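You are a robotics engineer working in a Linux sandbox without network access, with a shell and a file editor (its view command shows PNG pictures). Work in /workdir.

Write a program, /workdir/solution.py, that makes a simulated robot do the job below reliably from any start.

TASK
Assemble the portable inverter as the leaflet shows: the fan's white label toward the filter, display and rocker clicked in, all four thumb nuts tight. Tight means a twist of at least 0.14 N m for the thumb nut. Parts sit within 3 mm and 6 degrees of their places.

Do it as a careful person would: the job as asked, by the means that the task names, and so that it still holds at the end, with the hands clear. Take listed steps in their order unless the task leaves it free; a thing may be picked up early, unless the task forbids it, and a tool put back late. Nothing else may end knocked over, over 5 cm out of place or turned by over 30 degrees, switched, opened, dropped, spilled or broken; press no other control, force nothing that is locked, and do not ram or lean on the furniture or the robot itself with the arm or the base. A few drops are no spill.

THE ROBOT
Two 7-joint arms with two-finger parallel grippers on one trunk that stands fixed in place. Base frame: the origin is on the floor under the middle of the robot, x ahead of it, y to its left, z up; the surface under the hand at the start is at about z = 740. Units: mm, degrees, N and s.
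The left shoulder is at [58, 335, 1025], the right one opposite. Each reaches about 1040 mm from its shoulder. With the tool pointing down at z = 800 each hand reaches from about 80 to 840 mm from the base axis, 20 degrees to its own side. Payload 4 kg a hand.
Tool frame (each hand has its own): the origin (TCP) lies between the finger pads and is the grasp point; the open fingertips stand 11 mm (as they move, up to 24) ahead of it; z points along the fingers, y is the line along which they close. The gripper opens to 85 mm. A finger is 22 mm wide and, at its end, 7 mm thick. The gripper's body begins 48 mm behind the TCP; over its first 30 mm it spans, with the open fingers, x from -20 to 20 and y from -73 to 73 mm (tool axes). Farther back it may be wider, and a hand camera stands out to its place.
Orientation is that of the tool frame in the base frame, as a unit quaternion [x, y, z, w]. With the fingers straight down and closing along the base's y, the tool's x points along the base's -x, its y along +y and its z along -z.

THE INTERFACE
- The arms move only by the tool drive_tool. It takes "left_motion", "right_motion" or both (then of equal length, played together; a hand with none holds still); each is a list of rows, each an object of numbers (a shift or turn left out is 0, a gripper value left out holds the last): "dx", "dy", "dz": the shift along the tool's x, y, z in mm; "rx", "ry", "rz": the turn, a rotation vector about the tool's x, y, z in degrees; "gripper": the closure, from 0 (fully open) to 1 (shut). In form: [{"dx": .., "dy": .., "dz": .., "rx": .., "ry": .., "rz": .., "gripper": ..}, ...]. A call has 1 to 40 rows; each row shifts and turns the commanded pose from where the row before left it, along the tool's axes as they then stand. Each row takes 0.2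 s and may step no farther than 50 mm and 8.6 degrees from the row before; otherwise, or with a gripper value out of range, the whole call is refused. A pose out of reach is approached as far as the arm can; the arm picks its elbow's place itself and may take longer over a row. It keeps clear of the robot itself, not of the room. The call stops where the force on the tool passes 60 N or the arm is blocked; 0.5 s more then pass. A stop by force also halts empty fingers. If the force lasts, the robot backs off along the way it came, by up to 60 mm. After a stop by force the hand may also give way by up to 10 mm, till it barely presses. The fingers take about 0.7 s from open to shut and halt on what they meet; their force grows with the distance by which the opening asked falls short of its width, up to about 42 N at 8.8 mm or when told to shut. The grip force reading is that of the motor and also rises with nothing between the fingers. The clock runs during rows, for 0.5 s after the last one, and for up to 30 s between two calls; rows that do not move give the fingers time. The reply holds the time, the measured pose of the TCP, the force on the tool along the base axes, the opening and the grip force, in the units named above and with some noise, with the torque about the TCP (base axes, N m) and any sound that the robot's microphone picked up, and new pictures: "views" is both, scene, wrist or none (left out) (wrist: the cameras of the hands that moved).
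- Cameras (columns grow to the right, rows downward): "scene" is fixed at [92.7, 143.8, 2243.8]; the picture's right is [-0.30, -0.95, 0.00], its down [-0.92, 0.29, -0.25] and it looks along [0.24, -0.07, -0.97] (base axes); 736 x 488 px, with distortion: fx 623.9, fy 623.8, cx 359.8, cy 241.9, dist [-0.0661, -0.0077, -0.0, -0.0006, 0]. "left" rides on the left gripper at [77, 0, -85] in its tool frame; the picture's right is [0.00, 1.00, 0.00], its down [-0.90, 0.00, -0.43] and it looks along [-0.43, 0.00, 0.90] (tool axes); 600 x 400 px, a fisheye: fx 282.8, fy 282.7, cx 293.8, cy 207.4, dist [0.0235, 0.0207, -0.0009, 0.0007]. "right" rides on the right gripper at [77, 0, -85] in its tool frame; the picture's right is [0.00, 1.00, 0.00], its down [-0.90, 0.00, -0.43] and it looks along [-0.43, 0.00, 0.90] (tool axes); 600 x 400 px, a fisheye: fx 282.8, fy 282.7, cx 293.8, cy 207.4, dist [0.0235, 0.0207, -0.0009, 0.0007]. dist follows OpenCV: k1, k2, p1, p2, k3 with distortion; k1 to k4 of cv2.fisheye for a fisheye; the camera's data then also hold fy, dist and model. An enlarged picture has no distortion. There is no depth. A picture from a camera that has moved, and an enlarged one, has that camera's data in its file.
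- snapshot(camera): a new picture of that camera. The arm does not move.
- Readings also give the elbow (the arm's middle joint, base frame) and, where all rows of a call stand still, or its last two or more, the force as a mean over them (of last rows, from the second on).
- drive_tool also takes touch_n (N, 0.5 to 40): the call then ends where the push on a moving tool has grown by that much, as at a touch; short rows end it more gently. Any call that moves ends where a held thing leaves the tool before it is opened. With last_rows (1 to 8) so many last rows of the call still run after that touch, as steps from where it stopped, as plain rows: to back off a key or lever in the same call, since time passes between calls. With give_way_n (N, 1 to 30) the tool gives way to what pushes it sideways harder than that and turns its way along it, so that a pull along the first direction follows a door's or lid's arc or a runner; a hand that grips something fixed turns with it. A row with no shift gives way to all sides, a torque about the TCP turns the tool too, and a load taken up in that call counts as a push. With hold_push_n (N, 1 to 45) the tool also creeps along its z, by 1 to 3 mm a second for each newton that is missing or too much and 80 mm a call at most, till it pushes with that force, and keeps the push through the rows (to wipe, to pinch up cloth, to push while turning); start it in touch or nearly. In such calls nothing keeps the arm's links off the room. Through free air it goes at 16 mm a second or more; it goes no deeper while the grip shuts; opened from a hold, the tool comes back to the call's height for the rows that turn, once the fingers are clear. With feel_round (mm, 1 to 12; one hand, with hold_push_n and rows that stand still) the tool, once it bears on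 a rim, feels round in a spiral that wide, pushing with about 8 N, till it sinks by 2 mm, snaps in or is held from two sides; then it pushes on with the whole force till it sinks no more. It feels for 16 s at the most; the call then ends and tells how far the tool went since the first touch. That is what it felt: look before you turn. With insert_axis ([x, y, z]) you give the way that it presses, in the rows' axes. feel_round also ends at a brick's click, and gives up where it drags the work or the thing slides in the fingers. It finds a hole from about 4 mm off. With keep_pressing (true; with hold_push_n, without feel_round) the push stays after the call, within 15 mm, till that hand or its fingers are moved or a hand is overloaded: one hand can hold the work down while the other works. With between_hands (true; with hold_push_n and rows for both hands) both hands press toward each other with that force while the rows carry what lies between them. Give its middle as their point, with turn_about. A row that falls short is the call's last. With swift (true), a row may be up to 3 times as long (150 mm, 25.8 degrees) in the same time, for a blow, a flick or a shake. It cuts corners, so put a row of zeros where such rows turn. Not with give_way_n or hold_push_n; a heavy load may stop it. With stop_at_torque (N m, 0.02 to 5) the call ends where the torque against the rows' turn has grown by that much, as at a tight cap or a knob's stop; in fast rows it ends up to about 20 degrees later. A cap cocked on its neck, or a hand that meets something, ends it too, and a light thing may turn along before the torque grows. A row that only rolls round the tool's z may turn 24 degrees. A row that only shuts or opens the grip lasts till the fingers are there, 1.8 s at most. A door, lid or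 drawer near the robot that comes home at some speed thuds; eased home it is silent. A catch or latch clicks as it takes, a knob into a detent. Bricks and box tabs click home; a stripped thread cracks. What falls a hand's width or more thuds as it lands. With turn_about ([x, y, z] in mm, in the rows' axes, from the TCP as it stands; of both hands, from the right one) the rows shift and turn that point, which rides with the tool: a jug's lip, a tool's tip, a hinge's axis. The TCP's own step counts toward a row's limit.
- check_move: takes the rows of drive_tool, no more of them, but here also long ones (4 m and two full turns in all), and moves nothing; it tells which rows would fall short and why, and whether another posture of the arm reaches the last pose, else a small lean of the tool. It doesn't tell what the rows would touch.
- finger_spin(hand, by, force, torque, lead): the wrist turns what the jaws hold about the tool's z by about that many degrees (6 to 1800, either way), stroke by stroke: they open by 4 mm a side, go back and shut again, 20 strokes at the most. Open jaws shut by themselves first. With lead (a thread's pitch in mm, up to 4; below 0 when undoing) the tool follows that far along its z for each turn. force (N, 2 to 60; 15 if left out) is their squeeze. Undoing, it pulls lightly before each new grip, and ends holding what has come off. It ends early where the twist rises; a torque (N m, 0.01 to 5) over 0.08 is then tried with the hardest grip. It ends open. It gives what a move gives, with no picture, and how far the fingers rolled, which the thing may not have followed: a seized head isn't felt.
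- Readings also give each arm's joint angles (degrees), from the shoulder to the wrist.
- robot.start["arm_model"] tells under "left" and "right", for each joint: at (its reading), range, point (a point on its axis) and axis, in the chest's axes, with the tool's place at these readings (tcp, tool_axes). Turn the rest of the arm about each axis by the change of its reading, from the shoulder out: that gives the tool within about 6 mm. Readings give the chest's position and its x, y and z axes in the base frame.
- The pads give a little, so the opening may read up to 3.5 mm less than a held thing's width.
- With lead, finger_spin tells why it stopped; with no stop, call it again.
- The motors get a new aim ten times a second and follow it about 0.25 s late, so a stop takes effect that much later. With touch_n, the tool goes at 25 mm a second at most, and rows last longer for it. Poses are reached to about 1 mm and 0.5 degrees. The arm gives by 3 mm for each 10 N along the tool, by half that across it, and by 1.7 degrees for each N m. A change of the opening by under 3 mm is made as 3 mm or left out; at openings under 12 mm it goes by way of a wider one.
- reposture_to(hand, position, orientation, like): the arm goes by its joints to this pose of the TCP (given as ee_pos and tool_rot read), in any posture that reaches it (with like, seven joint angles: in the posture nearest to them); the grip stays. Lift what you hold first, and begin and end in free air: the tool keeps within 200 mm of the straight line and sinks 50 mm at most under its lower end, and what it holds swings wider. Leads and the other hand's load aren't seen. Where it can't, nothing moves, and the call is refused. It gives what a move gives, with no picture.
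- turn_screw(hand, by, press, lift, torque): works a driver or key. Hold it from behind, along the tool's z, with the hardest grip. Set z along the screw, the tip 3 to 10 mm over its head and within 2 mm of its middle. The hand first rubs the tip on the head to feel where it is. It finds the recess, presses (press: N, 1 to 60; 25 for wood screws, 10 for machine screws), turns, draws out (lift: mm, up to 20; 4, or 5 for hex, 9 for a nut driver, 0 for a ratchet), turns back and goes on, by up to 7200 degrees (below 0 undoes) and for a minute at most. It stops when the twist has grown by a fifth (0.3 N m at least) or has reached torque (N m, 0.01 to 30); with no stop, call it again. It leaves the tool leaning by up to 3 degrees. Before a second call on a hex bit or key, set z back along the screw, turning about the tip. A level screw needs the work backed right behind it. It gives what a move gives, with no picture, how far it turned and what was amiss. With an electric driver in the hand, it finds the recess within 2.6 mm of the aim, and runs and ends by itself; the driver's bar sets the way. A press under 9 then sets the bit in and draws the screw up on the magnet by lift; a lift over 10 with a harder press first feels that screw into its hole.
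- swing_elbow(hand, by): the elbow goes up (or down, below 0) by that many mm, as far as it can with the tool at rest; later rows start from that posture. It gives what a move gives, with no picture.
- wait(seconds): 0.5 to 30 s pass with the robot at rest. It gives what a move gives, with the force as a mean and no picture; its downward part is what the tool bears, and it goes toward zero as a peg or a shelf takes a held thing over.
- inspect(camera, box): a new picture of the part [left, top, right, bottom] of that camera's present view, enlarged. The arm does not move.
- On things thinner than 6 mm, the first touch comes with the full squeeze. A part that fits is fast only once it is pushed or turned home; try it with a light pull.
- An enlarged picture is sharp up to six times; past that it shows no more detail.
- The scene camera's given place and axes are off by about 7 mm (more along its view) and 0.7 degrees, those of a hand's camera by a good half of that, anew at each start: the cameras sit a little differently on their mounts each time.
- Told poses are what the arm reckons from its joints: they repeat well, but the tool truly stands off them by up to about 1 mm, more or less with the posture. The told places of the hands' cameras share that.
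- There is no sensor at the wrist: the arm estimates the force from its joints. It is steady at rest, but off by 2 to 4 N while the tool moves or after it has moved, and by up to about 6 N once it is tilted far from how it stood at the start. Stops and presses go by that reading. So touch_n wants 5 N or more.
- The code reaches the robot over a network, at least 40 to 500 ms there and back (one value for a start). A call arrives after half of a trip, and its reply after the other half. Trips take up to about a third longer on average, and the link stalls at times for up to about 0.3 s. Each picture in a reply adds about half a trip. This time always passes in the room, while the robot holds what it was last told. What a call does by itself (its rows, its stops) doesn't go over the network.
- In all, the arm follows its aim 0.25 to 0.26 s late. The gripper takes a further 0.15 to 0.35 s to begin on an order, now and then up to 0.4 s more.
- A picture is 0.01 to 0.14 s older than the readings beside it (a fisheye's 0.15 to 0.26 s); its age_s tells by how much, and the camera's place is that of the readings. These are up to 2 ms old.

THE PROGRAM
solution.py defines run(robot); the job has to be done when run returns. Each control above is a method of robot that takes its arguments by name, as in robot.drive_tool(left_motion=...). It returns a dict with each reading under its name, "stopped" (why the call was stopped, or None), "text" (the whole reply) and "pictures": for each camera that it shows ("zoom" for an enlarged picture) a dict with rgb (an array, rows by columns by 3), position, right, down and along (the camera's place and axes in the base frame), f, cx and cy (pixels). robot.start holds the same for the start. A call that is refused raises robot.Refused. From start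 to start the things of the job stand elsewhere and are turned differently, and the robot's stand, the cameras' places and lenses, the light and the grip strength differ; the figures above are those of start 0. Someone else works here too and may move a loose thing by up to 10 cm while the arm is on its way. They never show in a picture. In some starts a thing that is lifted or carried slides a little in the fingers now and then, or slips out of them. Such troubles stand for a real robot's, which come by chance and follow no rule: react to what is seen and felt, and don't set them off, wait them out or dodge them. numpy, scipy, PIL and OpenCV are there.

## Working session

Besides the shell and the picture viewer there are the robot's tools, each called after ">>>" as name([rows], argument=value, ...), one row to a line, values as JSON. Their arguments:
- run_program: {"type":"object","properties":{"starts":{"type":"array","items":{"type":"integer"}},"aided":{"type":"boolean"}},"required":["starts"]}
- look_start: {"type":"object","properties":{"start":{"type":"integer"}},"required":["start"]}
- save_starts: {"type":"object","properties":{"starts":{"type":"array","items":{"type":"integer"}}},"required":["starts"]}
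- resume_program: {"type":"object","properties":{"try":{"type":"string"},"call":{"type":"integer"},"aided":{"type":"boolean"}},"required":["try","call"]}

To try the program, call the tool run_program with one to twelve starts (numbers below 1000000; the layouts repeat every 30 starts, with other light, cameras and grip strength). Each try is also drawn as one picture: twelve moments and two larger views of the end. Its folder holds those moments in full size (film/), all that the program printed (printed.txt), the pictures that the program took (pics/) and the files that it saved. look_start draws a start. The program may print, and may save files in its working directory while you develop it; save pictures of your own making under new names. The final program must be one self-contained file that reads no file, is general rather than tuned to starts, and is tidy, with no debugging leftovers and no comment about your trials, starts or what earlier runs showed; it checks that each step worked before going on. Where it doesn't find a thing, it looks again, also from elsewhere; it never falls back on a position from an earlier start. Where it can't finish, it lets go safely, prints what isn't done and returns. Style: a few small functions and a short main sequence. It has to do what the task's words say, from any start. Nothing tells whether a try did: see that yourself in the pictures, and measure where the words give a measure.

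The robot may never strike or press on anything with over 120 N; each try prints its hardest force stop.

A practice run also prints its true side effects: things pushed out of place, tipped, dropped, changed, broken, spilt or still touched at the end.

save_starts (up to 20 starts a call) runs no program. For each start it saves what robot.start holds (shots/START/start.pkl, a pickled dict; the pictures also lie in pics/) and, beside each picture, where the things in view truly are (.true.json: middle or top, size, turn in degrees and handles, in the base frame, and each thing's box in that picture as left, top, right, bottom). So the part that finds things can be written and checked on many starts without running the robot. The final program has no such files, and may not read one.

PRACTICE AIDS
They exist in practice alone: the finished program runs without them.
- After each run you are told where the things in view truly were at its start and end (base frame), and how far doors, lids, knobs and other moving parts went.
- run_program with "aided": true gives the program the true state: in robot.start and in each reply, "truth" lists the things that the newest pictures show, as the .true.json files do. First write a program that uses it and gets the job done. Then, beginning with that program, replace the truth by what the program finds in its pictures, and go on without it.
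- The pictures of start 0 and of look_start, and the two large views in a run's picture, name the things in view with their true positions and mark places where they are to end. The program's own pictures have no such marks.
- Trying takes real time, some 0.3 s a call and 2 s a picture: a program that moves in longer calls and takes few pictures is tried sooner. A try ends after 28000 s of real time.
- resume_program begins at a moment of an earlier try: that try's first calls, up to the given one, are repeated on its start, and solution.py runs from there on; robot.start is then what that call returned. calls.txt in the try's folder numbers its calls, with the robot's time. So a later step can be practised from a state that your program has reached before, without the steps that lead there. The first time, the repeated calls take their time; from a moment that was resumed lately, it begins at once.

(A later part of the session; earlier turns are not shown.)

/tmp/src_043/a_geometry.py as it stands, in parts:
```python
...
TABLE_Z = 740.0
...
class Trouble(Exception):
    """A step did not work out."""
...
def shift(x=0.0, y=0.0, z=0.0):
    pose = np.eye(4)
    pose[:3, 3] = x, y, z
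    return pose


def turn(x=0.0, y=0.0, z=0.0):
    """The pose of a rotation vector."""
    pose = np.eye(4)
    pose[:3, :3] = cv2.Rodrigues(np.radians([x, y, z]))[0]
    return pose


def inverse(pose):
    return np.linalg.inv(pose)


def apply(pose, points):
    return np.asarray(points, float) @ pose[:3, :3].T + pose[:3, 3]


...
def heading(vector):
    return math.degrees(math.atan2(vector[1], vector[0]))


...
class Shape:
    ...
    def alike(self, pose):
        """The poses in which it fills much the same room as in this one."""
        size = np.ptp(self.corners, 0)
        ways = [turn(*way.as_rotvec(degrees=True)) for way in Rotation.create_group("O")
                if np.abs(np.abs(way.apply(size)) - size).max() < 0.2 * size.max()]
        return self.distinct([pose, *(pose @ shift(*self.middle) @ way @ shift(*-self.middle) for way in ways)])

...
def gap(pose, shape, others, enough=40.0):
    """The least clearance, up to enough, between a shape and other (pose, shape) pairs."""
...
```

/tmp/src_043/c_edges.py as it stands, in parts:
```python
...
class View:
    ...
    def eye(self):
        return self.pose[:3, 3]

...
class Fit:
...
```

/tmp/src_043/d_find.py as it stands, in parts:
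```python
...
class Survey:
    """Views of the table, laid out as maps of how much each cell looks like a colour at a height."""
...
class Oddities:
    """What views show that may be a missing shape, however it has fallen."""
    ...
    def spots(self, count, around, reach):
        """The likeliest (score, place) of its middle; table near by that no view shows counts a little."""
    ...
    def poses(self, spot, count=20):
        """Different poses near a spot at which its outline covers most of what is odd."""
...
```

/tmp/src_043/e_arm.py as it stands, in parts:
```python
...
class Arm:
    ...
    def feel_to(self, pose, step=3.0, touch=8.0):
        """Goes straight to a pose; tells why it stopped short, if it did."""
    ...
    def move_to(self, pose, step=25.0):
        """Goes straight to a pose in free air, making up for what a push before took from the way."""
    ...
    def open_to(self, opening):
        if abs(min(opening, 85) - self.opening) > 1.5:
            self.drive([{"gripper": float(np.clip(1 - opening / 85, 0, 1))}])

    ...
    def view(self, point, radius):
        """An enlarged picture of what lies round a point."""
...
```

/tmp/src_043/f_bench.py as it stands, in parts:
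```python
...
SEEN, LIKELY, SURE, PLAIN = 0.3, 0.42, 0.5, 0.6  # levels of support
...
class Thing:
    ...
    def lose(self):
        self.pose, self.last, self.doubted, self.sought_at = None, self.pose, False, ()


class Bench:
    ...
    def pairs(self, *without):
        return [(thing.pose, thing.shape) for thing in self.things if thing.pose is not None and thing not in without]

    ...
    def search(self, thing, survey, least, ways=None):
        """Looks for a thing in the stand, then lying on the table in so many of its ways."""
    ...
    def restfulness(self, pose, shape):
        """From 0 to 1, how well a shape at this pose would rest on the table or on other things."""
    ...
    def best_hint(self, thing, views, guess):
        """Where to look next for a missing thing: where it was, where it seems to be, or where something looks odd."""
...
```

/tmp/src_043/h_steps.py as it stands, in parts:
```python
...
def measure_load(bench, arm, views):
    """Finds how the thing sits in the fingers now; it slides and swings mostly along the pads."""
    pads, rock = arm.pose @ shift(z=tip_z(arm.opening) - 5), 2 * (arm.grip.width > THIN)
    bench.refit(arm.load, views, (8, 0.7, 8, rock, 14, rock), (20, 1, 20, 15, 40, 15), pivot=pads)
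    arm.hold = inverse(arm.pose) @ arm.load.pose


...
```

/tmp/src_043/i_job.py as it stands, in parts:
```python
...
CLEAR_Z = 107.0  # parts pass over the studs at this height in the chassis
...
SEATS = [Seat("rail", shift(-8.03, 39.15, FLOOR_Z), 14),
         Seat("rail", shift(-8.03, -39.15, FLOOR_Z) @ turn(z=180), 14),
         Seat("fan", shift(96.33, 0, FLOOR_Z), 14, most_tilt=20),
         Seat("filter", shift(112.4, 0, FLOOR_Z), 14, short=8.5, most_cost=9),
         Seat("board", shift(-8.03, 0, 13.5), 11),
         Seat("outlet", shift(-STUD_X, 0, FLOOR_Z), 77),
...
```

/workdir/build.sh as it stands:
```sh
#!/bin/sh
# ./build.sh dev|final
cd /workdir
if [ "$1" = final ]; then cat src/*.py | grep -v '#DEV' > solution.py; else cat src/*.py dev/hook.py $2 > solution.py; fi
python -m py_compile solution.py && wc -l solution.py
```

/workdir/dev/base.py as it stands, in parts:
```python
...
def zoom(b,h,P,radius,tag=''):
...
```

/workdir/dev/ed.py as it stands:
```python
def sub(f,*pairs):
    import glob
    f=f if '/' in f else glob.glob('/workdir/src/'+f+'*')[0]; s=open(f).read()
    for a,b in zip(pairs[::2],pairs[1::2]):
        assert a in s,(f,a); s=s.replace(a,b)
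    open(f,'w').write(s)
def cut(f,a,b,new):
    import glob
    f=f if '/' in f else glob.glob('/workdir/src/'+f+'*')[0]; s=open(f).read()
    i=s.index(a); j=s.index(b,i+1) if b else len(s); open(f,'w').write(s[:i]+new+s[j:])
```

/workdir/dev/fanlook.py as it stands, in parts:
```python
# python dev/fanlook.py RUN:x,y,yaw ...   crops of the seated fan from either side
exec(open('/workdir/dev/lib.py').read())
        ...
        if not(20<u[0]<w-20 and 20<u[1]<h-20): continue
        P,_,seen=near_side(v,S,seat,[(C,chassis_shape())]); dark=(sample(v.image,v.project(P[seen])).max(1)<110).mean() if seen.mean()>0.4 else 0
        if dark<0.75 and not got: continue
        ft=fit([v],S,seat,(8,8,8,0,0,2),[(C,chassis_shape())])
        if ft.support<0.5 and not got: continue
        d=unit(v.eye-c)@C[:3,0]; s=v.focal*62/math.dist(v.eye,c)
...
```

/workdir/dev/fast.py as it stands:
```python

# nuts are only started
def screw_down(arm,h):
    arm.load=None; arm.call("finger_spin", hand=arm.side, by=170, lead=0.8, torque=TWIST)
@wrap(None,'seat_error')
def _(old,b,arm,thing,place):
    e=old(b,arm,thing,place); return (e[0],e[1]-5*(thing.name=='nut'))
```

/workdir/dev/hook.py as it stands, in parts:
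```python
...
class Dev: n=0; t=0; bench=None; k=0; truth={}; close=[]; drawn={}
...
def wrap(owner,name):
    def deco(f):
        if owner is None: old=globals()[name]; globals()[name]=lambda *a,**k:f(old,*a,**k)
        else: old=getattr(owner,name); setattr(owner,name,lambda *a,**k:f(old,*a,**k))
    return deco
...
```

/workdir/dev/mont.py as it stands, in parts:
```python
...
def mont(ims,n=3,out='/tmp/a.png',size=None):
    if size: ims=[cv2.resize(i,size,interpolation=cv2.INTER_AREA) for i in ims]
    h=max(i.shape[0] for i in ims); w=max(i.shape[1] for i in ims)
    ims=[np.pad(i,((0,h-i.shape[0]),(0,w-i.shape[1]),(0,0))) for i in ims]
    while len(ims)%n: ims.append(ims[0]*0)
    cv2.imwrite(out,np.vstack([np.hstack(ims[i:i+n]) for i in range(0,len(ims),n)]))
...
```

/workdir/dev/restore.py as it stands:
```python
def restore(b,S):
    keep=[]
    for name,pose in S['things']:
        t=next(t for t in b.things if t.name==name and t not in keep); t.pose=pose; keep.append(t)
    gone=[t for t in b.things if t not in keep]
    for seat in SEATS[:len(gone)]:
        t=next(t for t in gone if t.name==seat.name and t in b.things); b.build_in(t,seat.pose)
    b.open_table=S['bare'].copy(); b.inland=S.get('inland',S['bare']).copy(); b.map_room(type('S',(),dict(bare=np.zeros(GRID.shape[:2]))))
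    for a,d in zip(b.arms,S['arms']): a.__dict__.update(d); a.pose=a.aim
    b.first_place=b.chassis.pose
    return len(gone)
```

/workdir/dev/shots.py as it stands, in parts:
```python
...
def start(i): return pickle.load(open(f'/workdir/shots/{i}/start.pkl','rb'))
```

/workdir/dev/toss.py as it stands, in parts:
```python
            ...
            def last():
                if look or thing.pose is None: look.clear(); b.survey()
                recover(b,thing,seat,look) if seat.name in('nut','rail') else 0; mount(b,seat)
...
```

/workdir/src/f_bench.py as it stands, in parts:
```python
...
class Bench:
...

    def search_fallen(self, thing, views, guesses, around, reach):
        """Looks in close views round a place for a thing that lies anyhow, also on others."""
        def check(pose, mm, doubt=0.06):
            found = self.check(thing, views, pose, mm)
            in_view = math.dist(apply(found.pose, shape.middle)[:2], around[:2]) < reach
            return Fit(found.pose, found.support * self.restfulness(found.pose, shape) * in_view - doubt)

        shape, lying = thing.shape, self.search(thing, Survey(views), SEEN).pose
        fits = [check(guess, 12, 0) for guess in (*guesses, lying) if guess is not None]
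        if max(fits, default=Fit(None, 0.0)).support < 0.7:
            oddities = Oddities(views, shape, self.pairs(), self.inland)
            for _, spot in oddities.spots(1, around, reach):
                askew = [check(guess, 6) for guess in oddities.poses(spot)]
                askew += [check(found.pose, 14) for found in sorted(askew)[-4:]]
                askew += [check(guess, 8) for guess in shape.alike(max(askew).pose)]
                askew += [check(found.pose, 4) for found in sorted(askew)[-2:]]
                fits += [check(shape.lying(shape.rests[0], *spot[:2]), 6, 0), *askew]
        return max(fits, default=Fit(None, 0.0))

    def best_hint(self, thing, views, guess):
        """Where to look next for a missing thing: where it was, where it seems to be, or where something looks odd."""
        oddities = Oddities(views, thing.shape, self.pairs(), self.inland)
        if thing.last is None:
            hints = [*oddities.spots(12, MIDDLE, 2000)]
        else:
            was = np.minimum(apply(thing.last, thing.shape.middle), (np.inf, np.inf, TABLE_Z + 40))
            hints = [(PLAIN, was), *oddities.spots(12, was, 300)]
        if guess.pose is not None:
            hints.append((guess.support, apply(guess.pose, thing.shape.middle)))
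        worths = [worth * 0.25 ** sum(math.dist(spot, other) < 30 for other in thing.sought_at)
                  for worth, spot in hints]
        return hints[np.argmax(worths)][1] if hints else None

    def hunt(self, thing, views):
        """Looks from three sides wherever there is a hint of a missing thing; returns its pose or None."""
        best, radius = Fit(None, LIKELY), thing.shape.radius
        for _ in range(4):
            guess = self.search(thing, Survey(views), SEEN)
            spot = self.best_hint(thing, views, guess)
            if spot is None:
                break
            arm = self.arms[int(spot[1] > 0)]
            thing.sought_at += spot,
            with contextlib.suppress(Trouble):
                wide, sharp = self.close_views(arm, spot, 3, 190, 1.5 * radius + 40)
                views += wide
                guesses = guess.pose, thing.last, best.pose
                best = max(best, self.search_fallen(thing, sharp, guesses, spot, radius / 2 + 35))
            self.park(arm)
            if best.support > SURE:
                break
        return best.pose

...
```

```bash
cd /workdir && python - <<'E'
import sys; sys.path.insert(0,'dev')
from ed import *
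sub('dev/fanlook.py','if dark<0.75 and not got: continue','if dark<0.6: continue','.max(1)<110','.max(1)<85','if ft.support<0.5 and not got: continue','if ft.support<0.5: continue')
E
export OMP_NUM_THREADS=1 OPENBLAS_NUM_THREADS=1; p=044_start; python dev/fanlook.py ${p}391:645,-20,83 ${p}411:642,27,-107; grep -n "MEM\|LIMITS\|Trouble\|HUNT\|STEP\|END" runs/045_start403/log.txt | cut -c1-200; sed -n '/Trouble/,$p' runs/045_start403/log.txt | grep -v "^  #" | cut -c1-220 | head -120
```

```text
1:LIMITS [('RLIMIT_AS', (-1, -1)), ('RLIMIT_CPU', (-1, -1)), ('RLIMIT_DATA', (-1, -1))] (103, 103)
57:MEM identify (220, 287) 18
58:MEM survey (160, 287) 18
59:== STEP 0 rail call=42 t=90.5 real=71 cpu=18
92:== STEP 1 rail call=79 t=171.8 real=125 cpu=21
111:Trouble: the rail slipped from the fingers
140:HUNT rail 126
157:MEM best_hint (240, 362) 35
183:MEM search_fallen (334, 425) 45
185:HUNTED rail (array([596., 158., 760.]), array([-0.08,  0.03,  1.  ]))
186:MEM hunt (271, 425) 45
188:MEM identify (271, 425) 45
189:MEM survey (177, 425) 45
190:== STEP 1 rail call=142 t=312.4 real=232 cpu=45
232:== END call=191 t=381.8 real=286 cpu=49
Trouble: the rail slipped from the fingers
WHERE persist > mount > line_up > feel_to > drive > call
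   check chassis [632. 149. 786.] 0.75
   check cover [723. 470. 794.] 0.70
   check board [509. 440. 764.] 0.63
   check stand [ 687. -155.  758.] 0.77
   check filter [ 686. -156.  777.] 0.83
   check outlet [ 666. -108.  785.] 0.70
   check louvre [ 729. -248.  753.] 0.78
   check fan [535. -92. 770.] 0.67
   check display [ 463. -147.  750.] 0.79
   check rocker [ 583. -309.  751.] 0.88
   check nut [ 451. -267.  746.] 0.84
   check nut [737. 104. 746.] 0.76
   check nut [653. -19. 746.] 0.78
   check nut [497. -24. 746.] 0.86
HUNT rail 126
   check rail [773. 586. 749.] 0.03
   check rail [722. 539. 749.] 0.06
   check rail [888. 326. 749.] 0.21
   check rail [732. 548. 749.] 0.09
   check rail [714. 545. 749.] 0.04
   check rail [773. 587. 748.] 0.03
   check rail [736. 548. 748.] 0.04
   check rail [726. 551. 748.] 0.04
   check rail [883. 326. 748.] 0.25
   check rail [687.  12. 748.] 0.12
   check rail [773. 587. 748.] 0.03
   check rail [735. 553. 748.] 0.05
   check rail [729. 543. 748.] 0.06
   check rail [790. 566. 749.] 0.02
   check rail [739. 561. 749.] 0.03
   check rail [713. 543. 749.] 0.05
MEM best_hint (240, 362) 35
CLOSE left [593.61 158.28 772.75] 126
   check rail [698. -18. 749.] 0.23
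   check rail [728.  -2. 749.] 0.07
   check rail [688.  41. 749.] 0.14
   check rail [691.  10. 749.] 0.24
   check rail [652. -77. 749.] 0.14
   check rail [653. -40. 748.] 0.01
   check rail [690.  21. 748.] 0.12
   check rail [700. -15. 748.] 0.12
   check rail [705. -15. 748.] 0.01
   check rail [688.  30. 748.] 0.20
   check rail [725. -45. 748.] 0.14
   check rail [685.  58. 748.] 0.13
   check rail [709. -42. 748.] 0.12
   check rail [652.   9. 748.] 0.11
   check rail [685.  -5. 748.] 0.04
   check rail [716. -44. 749.] 0.16
   check rail [685.  60. 749.] 0.13
   check rail [708. -42. 749.] 0.12
   check rail [652.  11. 749.] 0.12
   check rail [686. -14. 749.] 0.04
   check rail [596. 158. 760.] 0.58
MEM search_fallen (334, 425) 45
HUNTED rail (array([596., 158., 760.]), array([-0.08,  0.03,  1.  ]))
MEM hunt (271, 425) 45
SURVEY 142 wall -477.0 [('chassis', [632, 149, 786]), ('cover', [723, 470, 794]), ('board', [509, 440, 764]), ('stand', [687, -155, 758]), ('filter', [686, -156, 777]), ('outlet', [666, -108, 785]), ('louvre', [729, -248
MEM identify (271, 425) 45
MEM survey (177, 425) 45
== STEP 1 rail call=142 t=312.4 real=232 cpu=45
TAKE rail left w=16.2 tilt=5 cost=0.9 lean=0 grip=[  0.     0.    26.25 180.     0.    -0.  ]
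  FIT refit rail v[146] s=0.86 c=0.99 n=[188] d=[ 1.03  2.01 -4.68 -0.84 -4.94 -1.77]
  FIT refit rail v[150] s=0.92 c=1.00 n=[133] d=[-0.12  0.19 -0.67 -0.69  0.36 -0.01]
  FIT steadiness chassis v[155] s=0.80 c=0.98 n=[334] d=[-0.45 -0.43  0.    0.    0.   -0.07]
  FIT steadiness chassis v[158] s=0.81 c=0.98 n=[358] d=[-0.58 -0.07  0.    0.    0.   -0.16]
GOT free rail
  FIT refit chassis v[162] s=0.91 c=0.99 n=[221] d=[ 0.47 -0.01  0.    0.    0.    0.03]
  FIT side_view chassis v[166] s=0.78 c=0.98 n=[445] d=[-1.06 -0.17  0.    0.    0.   -0.14]
  FIT refit rail v[164, 166] s=0.76 c=0.99 n=[88, 125] d=[-0.33 -0.15  0.5   0.11 -0.28  0.22]
  FIT side_view chassis v[172] s=0.79 c=0.98 n=[283] d=[-0.99 -0.43  0.    0.    0.   -0.06]
  FIT refit rail v[170, 172] s=0.80 c=0.99 n=[89, 105] d=[ 0.13 -0.17 -0.25 -0.    0.16 -0.09]
  FIT side_view chassis v[177] s=0.79 c=0.98 n=[286] d=[-0.98 -0.37  0.    0.    0.   -0.07]
  FIT refit rail v[175, 177] s=0.82 c=0.99 n=[89, 103] d=[ 0.1   0.06 -0.08 -0.03  0.02 -0.04]
HEIGHT rail True [-0.29 -0.43  0.12  0.08 -0.1  -0.01] hold [-0.07 -0.24  0.17  0.08 -0.1   0.09]
  FIT side_view chassis v[188] s=0.75 c=0.98 n=[196] d=[-1.08 -0.02  0.    0.    0.   -0.23]
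  FIT refit rail v[186, 188] s=0.83 c=0.99 n=[138, 135] d=[ 0.22  0.17 -0.07  0.32  0.05  0.05]
ERROR rail -1.93 -2.08
Not done: rail, fan, filter, board, outlet, louvre, cover, display, rocker, nut, nut, nut, nut
== END call=191 t=381.8 real=286 cpu=49
```

View /tmp/a.png

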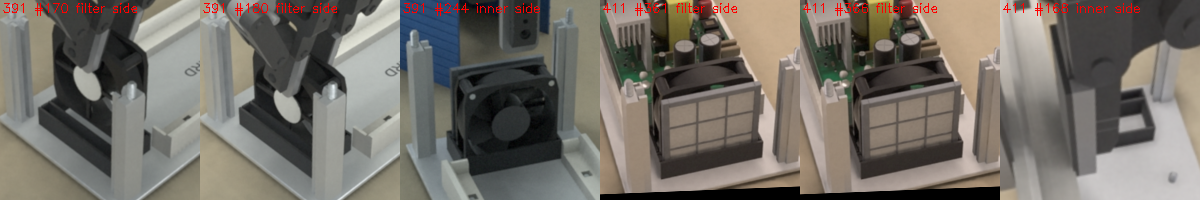

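```bash
cd /workdir && python - <<'E'
import glob,os,cv2,sys,numpy as np
sys.path.insert(0,'dev'); from mont import mont
F=[f for f in sorted(glob.glob('runs/044_start411/pics/*zoom.png')) if 245<int(os.path.basename(f).split('_')[0])<305]
ims=[]
for f in F[:20]:
    im=(255*(cv2.imread(f)[::-1,::-1]/255)**0.7).astype('u1').copy(); cv2.putText(im,os.path.basename(f)[:3],(5,40),0,1.4,(0,0,255),2); ims.append(im)
mont(ims,5,size=(260,260))
E
cat dev/toss.py dev/drop.py dev/t_fallen.py; sed -n 30,70p dev/lib.py
```

```text
# practice only: lets parts fall over the open table again and again, and fetches them each time
TOSSES=dict(rail=1,rocker=1,nut=1)
FAILED=set()
@wrap(None,'lower')
def _(old,b,arm,seat,place):
    ok=old(b,arm,seat,place)
    if seat.name in('filter','display','fan','outlet','cover') and seat.name not in FAILED: FAILED.add(seat.name); return False
    return ok
def toss(b,arm,rng):
    thing=arm.load
    for _ in range(100):
        poses=[p for ps in itertools.islice(free_spots(b,thing,thing.shape.rests[0]),2) for p in ps]
        c=apply(poses[rng.integers(len(poses))],thing.shape.middle) if poses else np.array([*MIDDLE,750])
        tool=turn(*rng.normal(size=2)*22,0)@turn(z=rng.uniform(0,360))@DOWN
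        tool=shift(*(c-apply(tool@arm.hold,thing.shape.middle)))@tool
        low=min(apply(body,shape.corners)[:,2].min() for body,shape in arm.bodies(tool))
        tool=shift(z=TABLE_Z+rng.uniform(25,70)-low)@tool
        if arm.strain(tool,b.raised(arm,tool))<3 and min(gap(*body,b.pairs(thing)+b.room) for z in (0,40,80) for body in arm.bodies(shift(z=z)@tool))>8: break
    else: tool=arm.aim
    b.travel(arm,tool); arm.move_to(tool)
    print('DROP',thing.name,round(thing.centre[2]-TABLE_Z),thing.centre); arm.load=None; thing.lose(); arm.open_to(arm.opening+9); stand_clear(b)
def recover(b,thing,seat,look):
    if look: look.clear(); b.survey()
    give=fetch(b,thing,seat.goals(b.chassis,thing.shape),**seat.limits); arm=give.arm
    b.rise(arm); measure_load(b,arm,[arm.view(thing.centre,thing.shape.radius+30)])
    print('GOT',thing.name,'%.1f %.1f'%apart(arm.hold,inverse(arm.grip.pose)))
    if not hold_suits(b,arm,seat,inverse(b.chassis.pose)@shift(z=-seat.short)@give.pose): set_aside(b,arm); raise Trouble('unsuited')
def run(robot):
    out=sys.stdout; sys.stdout=open('log.txt','w',buffering=1); os.makedirs('ov',exist_ok=True); Dev.t0=time.time(); cv2.setNumThreads(1)
    seed=int(abs(robot.start['left_ee_pos'][0]*10+robot.start['right_ee_pos'][2]*1000)); rng=np.random.default_rng(seed)
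    try:
        b=Bench(Spy(robot)); persist(b,lambda:None); bad=0
        for seat in SEATS[:12]:
            thing=b.named(seat.name)[0]; look=[]; ok=True
            if 0:
                global UPRIGHT_REACH
                keep=UPRIGHT_REACH; UPRIGHT_REACH=stud_reach(b,b.chassis.pose)-8; print('DRAWTEST',b.chassis.centre); persist(b,lambda:draw_near(b),1); print('DRAWN',b.chassis.centre); UPRIGHT_REACH=keep
            persist(b,lambda:draw_near(b),2)
            for _ in range(TOSSES.get(seat.name,0)):
                ok=persist(b,lambda:recover(b,thing,seat,look),3)
                if not ok: break
                try: toss(b,b.holder(thing),rng)
                except Trouble as t: print('Trouble: toss',t); stand_clear(b)
                look=[1]
            def last():
                if look or thing.pose is None: look.clear(); b.survey()
                recover(b,thing,seat,look) if seat.name in('nut','rail') else 0; mount(b,seat)
            if not persist(b,last,3): print('Trouble: GAVE UP'); bad+=1
            for arm in b.arms:
                if arm.load: persist(b,lambda:arm.load and set_aside(b,arm),2)
            if bad: break
        stand_clear(b)
    except Exception: traceback.print_exc(file=sys.stdout); print(traceback.format_exc()[-200:],file=out)
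    print(f'== END call={Dev.n} t={Dev.t} real={time.time()-Dev.t0:.0f} cpu={time.process_time():.0f}')

# practice only: lets parts fall on their first carry, and goes on past a failed step
Dev.rng=None; Dev.dropped=set(); Dev.due=None
DROP=os.environ.get('X') or 'rail fan filter board outlet louvre cover display rocker nut'
@wrap(None,'pick_up')
def _(old,b,thing,take):
    if Dev.rng is None:
        Dev.rng=np.random.default_rng(int(abs(b.arms[0].robot.start['left_ee_pos'][0]*10+b.arms[0].robot.start['right_ee_pos'][2]*1000))); Dev.which=set(Dev.rng.choice(DROP.split(),NDROP,replace=False)); print('WILL DROP',Dev.which)
    old(b,thing,take)
    if thing.name in Dev.dropped or thing.name not in Dev.which: return
    Dev.dropped.add(thing.name); arm=take.arm; u=Dev.rng.random()
    if u>0.3: b.rise(arm)
    if u>0.55:
        d=(b.chassis.centre-thing.centre)[:2]*Dev.rng.uniform(0.1,0.9); arm.move_to(b.drawn_in(arm,shift(*d)@arm.aim))
    print('DROP',thing.name,round(u,2),thing.centre); arm.load=None; thing.lose(); arm.open_to(arm.opening+7)
    raise Trouble(f'the {thing.name} was let fall')
NDROP=6
@wrap(None,'persist')
def _(old,b,step,tries=4):
    if not old(b,step,tries): print('Trouble: GAVE UP'); Dev.k+=1
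    return Dev.k<2
# offline: can a fallen part be planned into its seat?  python dev/t_fallen.py SEED N [names] ; ONE=seed,i reruns one case
import sys; A=sys.argv[1:]; sys.argv=['x','none']
exec(open('/workdir/dev/t_plan.py').read())
import io
RESTS=dict(rail=[turn(x=-90),turn(x=90),turn(x=180),turn(x=145),np.eye(4)],fan=[turn(y=90),turn(y=-90),np.eye(4)],filter=[turn(y=90)],
  outlet=[turn(y=-90),turn(y=76),turn(y=90)],louvre=[turn(y=-90),turn(y=73)],board=[np.eye(4)],cover=[np.eye(4)],
  display=[np.eye(4),turn(x=180),turn(x=71)],rocker=[np.eye(4),turn(x=180),turn(x=72),turn(y=73),turn(y=158)],nut=[turn(x=180),turn(x=180),turn(x=90),np.eye(4)])
names=A[2:] or list(RESTS); files=sorted(glob.glob('/workdir/dev/states/L*.pkl'))
def case(seed,i):
    rng=np.random.default_rng([seed,i]); f=files[rng.integers(len(files))]; name=names[i%len(names)]
    R=Fake(); b=_B(R); restore(b,pickle.load(open(f,'rb'))); R.bind(b)
    for a in b.arms: b.choose_parking(a)
    ks=[k for k,s in enumerate(SEATS) if s.name==name]; k=ks[rng.integers(len(ks))]
    for s in SEATS[:k]: b.build_in(b.named(s.name)[0],s.pose)
    with contextlib.redirect_stdout(io.StringIO()): draw_near(b); stand_clear(b)
    t=b.named(name)[0]; goal=(b.chassis.pose@SEATS[k].pose)[:2,3]
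    if t.pose is None: return
    for o in b.named(name)[1:]: o.name='spare'
    rest=RESTS[name][rng.integers(len(RESTS[name]))]; ground=ndimage.binary_fill_holes(b.open_table)
    for _ in range(200):
        u=rng.random()**2; p=t.centre[:2]*(1-u)+goal*u+rng.normal(size=2)*25; pose=t.shape.lying(rest,*p,rng.uniform(0,360))
        if gap(pose,t.shape,b.pairs(t)+b.room)>1 and ground[footprint([(pose,t.shape)])].all(): break
    else: return
    t.pose=pose; return b,t,k,f'{seed},{i} {f[-7:-4]} {name} up={pose[2,:3].round(1)} at={p.round()} gap={gap(pose,t.shape,b.pairs(t)+b.room):.0f}'
if A[1]!='0':
  for i in [int(os.environ['ONE'])] if 'ONE' in os.environ else range(int(A[1])):
    c=case(int(A[0]),i)
    if not c: continue
    b,t,k,tag=c; o=io.StringIO()
    with contextlib.redirect_stdout(o):
        try:
            for _ in range(4):
                try: mount(b,SEATS[k]); res='ok'; break
                except Trouble as e:
                    if 'drawn out' not in str(e) or _==3: raise
                    tag+=' DRAG'; stand_clear(b); b.open_table|=footprint(b.pairs(),12)
        except Trouble as e: res='FAIL '+str(e)+' @'+'>'.join(f.name for f in traceback.extract_tb(e.__traceback__)[-4:])
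    s=o.getvalue(); print(res,tag,'n=%d'%s.count('['+'r')+'+%d'%s.count('[l'),'!!'*('!!' in s),s if 'ONE' in os.environ else '',flush=True)
    for m,f in zip(M,F[-len(M):]):
        if want and not want(m): continue
        v=View(dict(rgb=cv2.imread(f)[...,::-1],f=m['f'],cx=m['c'][0],cy=m['c'][1]),m['pose']@inverse(m['err'])@err[m['side']],tint.get(m['side']))
        if m['box'] not in PAD_BOXES: v.block(m['tool'],finger_shape(round(m['opening'])))
        v.m=m; V[m['n']]=v
    return V
def states(r): return sorted(int(f.split('_')[-1][:-4]) for f in glob.glob(rundir(r)+'/state_*.pkl'))
class FakeRobot: start=shot_start(0)
def load_bench(r,n=None):
    S=pickle.load(open(f'{rundir(r)}/state_{n or states(r)[0]}.pkl','rb')); b=Bench(FakeRobot); restore(b,S); return b
exec(open('/workdir/dev/restore.py').read())
exec(open('/workdir/dev/meas.py').read())
```

View /tmp/a.png

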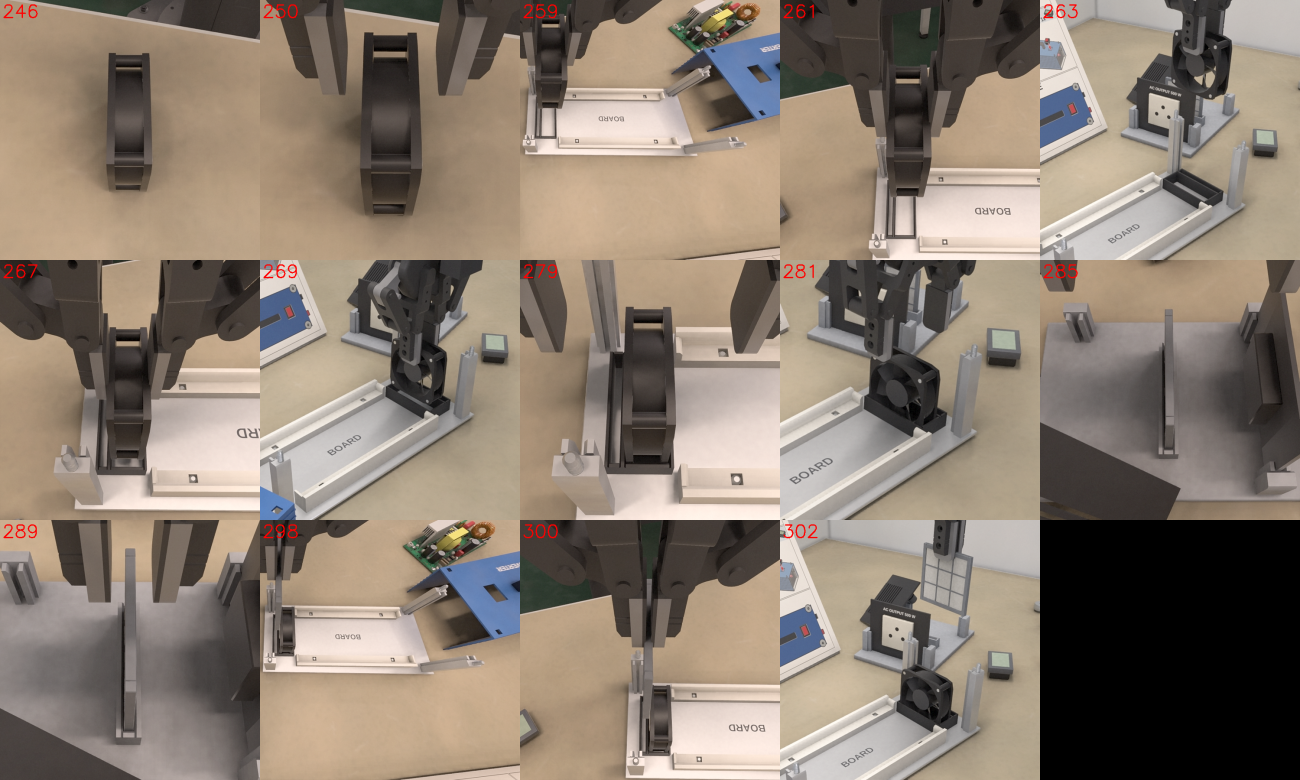

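```bash
cd /workdir && python - <<'E'
import sys; sys.path.insert(0,'dev')
from ed import *
cut('f','    def search_fallen(','    def best_hint(','''    def landings(self, thing):
        """Poses in which a lost thing would come down on others, straight below first, then to either side."""
        below = [*self.pairs(), (np.eye(4), self.table)]
        for aside in (0, 20, -20, 40, -40) if thing.last is not None else ():
            pose = shift(*aside * turn(z=heading(thing.last[:, 0]))[:2, 1]) @ thing.last
            while gap(shift(z=-3) @ pose, thing.shape, below) > -2.5 and pose[2, 3] > TABLE_Z:
                pose = shift(z=-2) @ pose
            yield pose

    def search_fallen(self, thing, views, guesses, around, reach):
        """Looks in close views round a place for a thing that lies anyhow, also on others."""
        def in_view(pose):
            return math.dist(apply(pose, shape.middle)[:2], around[:2]) < reach

        def check(pose, mm, doubt=0.06):
            found = self.check(thing, views, pose, mm)
            return Fit(found.pose, found.support * self.restfulness(found.pose, shape) * in_view(found.pose) - doubt)

        shape, lying = thing.shape, self.search(thing, Survey(views), SEEN).pose
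        landings = list(filter(in_view, self.landings(thing)))
        fits = [check(guess, 12, 0) for guess in (*guesses, *landings[:1], lying) if guess is not None]
        if max(fits, default=Fit(None, 0.0)).support < 0.7:
            oddities = Oddities(views, shape, self.pairs(), self.inland)
            askew = [check(guess, 12) for guess in landings]
            for _, spot in oddities.spots(1, around, reach):
                fits.append(check(shape.lying(shape.rests[0], *spot[:2]), 6, 0))
                askew += [check(guess, 6) for guess in oddities.poses(spot)]
            askew += [check(found.pose, 14) for found in sorted(askew)[-4:]]
            askew += [check(guess, 8) for found in sorted(askew)[-1:] for guess in shape.alike(found.pose)]
            fits += askew + [check(found.pose, 4) for found in sorted(askew)[-2:]]
        return max(fits, default=Fit(None, 0.0))

''')
sub('f','guesses = guess.pose, thing.last, best.pose','guesses = guess.pose, best.pose')
E
cat > dev/slip.py <<'E'

# practice only: lets parts fall over their place
Dev.rng=None; Dev.left={}
SLIPS=dict(rail=3,fan=1,filter=1)
LAST=4
@wrap(None,'line_up')
def _(old,b,arm,seat,place):
    if Dev.rng is None: Dev.rng=np.random.default_rng(int(abs(arm.robot.start['left_ee_pos'][0]*10+arm.robot.start['right_ee_pos'][2]*1000)))
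    i=[s is seat for s in SEATS].index(True); thing=arm.load
    if Dev.left.setdefault(i,SLIPS.get(seat.name,0))<=0: return old(b,arm,seat,place)
    Dev.left[i]-=1; measure_load(b,arm,[arm.view(thing.centre,thing.shape.radius+30)])
    top=CLEAR_Z-place[2,3]; h=Dev.rng.uniform(seat.entry+4,top+45); off=Dev.rng.normal(size=3)*(h>top)*(12,18,6)
    pose=b.chassis.pose@shift(*off[:2])@place@turn(z=off[2])@inverse(arm.hold)
    arm.move_to(shift(z=max(h,top))@pose,12); arm.feel_to(shift(z=h)@pose,5)
    print('DROP',thing.name,round(h),thing.centre); arm.load=None; thing.lose(); pickle.dump(thing.last,open(f'last_{Dev.n}.pkl','wb')); arm.open_to(arm.opening+7)
    raise Trouble(f'the {thing.name} was let fall')
@wrap(None,'persist')
def _(old,b,step,tries=5):
    Dev.k+=1
    return old(b,step,tries) and Dev.k<LAST
@wrap(Bench,'hunt')
def _(old,b,thing,views):
    p=old(b,thing,views)
    if p is None and thing.last is not None: raise RuntimeError('not found')
    return p
E
cat dev/fast.py dev/mem.py dev/slip.py > /tmp/y.py; ./build.sh dev /tmp/y.py; cat dev/restore.py; cat dev/sum.py
```

```text
2380 solution.py
def restore(b,S):
    keep=[]
    for name,pose in S['things']:
        t=next(t for t in b.things if t.name==name and t not in keep); t.pose=pose; keep.append(t)
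    gone=[t for t in b.things if t not in keep]
    for seat in SEATS[:len(gone)]:
        t=next(t for t in gone if t.name==seat.name and t in b.things); b.build_in(t,seat.pose)
    b.open_table=S['bare'].copy(); b.inland=S.get('inland',S['bare']).copy(); b.map_room(type('S',(),dict(bare=np.zeros(GRID.shape[:2]))))
    for a,d in zip(b.arms,S['arms']): a.__dict__.update(d); a.pose=a.aim
    b.first_place=b.chassis.pose
    return len(gone)
# one-screen summary of runs: sum.py RUNGLOB...   (Q=1: only steps with anything unusual)
import sys,glob,re,os
for g in sys.argv[1:]:
  for d in sorted(glob.glob('/workdir/runs/'+g)):
    steps=[['']]
    for l in open(d+'/log.txt'):
        l=l.strip(); o=steps[-1]
        if m:=re.match(r'== STEP (\d+) (\w+) call=(\d+)',l): steps.append([f'{m[2]}@{m[3]}'])
        elif m:=re.match(r'TAKE (\w+) (\w)\w+ w=(\d+)\S* tilt=(\d+)',l): o.append(f'{m[1] if not o[0].startswith(m[1]) else ""}[{m[2]}{m[3]} t{m[4]}]')
        elif m:=re.match(r'HEIGHT \w+ (\w)\w+ \[([^]]*)\]',l): o.append(('H' if m[1]=='T' else '!NOT-IN')+'('+','.join('%.1f'%float(x) for x in m[2].split()[:3])+')')
        elif m:=re.match(r'ERROR \w+ (\S+) (\S+)',l): o.append('E(%.1f,%.1f)'%(float(m[1]),float(m[2])))
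        elif l.startswith('Trouble'): o.append('!'+l[9:110])
        elif l.startswith('WHERE'): o.append('<'+'>'.join(l.split(' > ')[-3:])+'>')
        elif l.startswith('HEARD'): o.append(('!' if 'snap' not in l else '')+'~'+l[6:l.index('[')].strip())
        elif 'feel_round' in l: o.append('!feel')
        elif 'left the tool' in l: o.append('!LEFT')
        elif m:=re.search(r'fingers rolled: (\d+)',l): o.append('r'+m[1]+('*' if 'torque asked' in l else '!?' if 'STOP' in l else ''))
        elif l.startswith(('Not done','The inverter','== END')) or re.match(r'\w*Error',l): steps.append(['!'+l[:90]])
    print('##',os.path.basename(d),'L%d'%(int(d.split('start')[1])%30))
    print(' | '.join(' '.join(s) for s in steps if '!' in ' '.join(s) or not os.environ.get('Q')))
```

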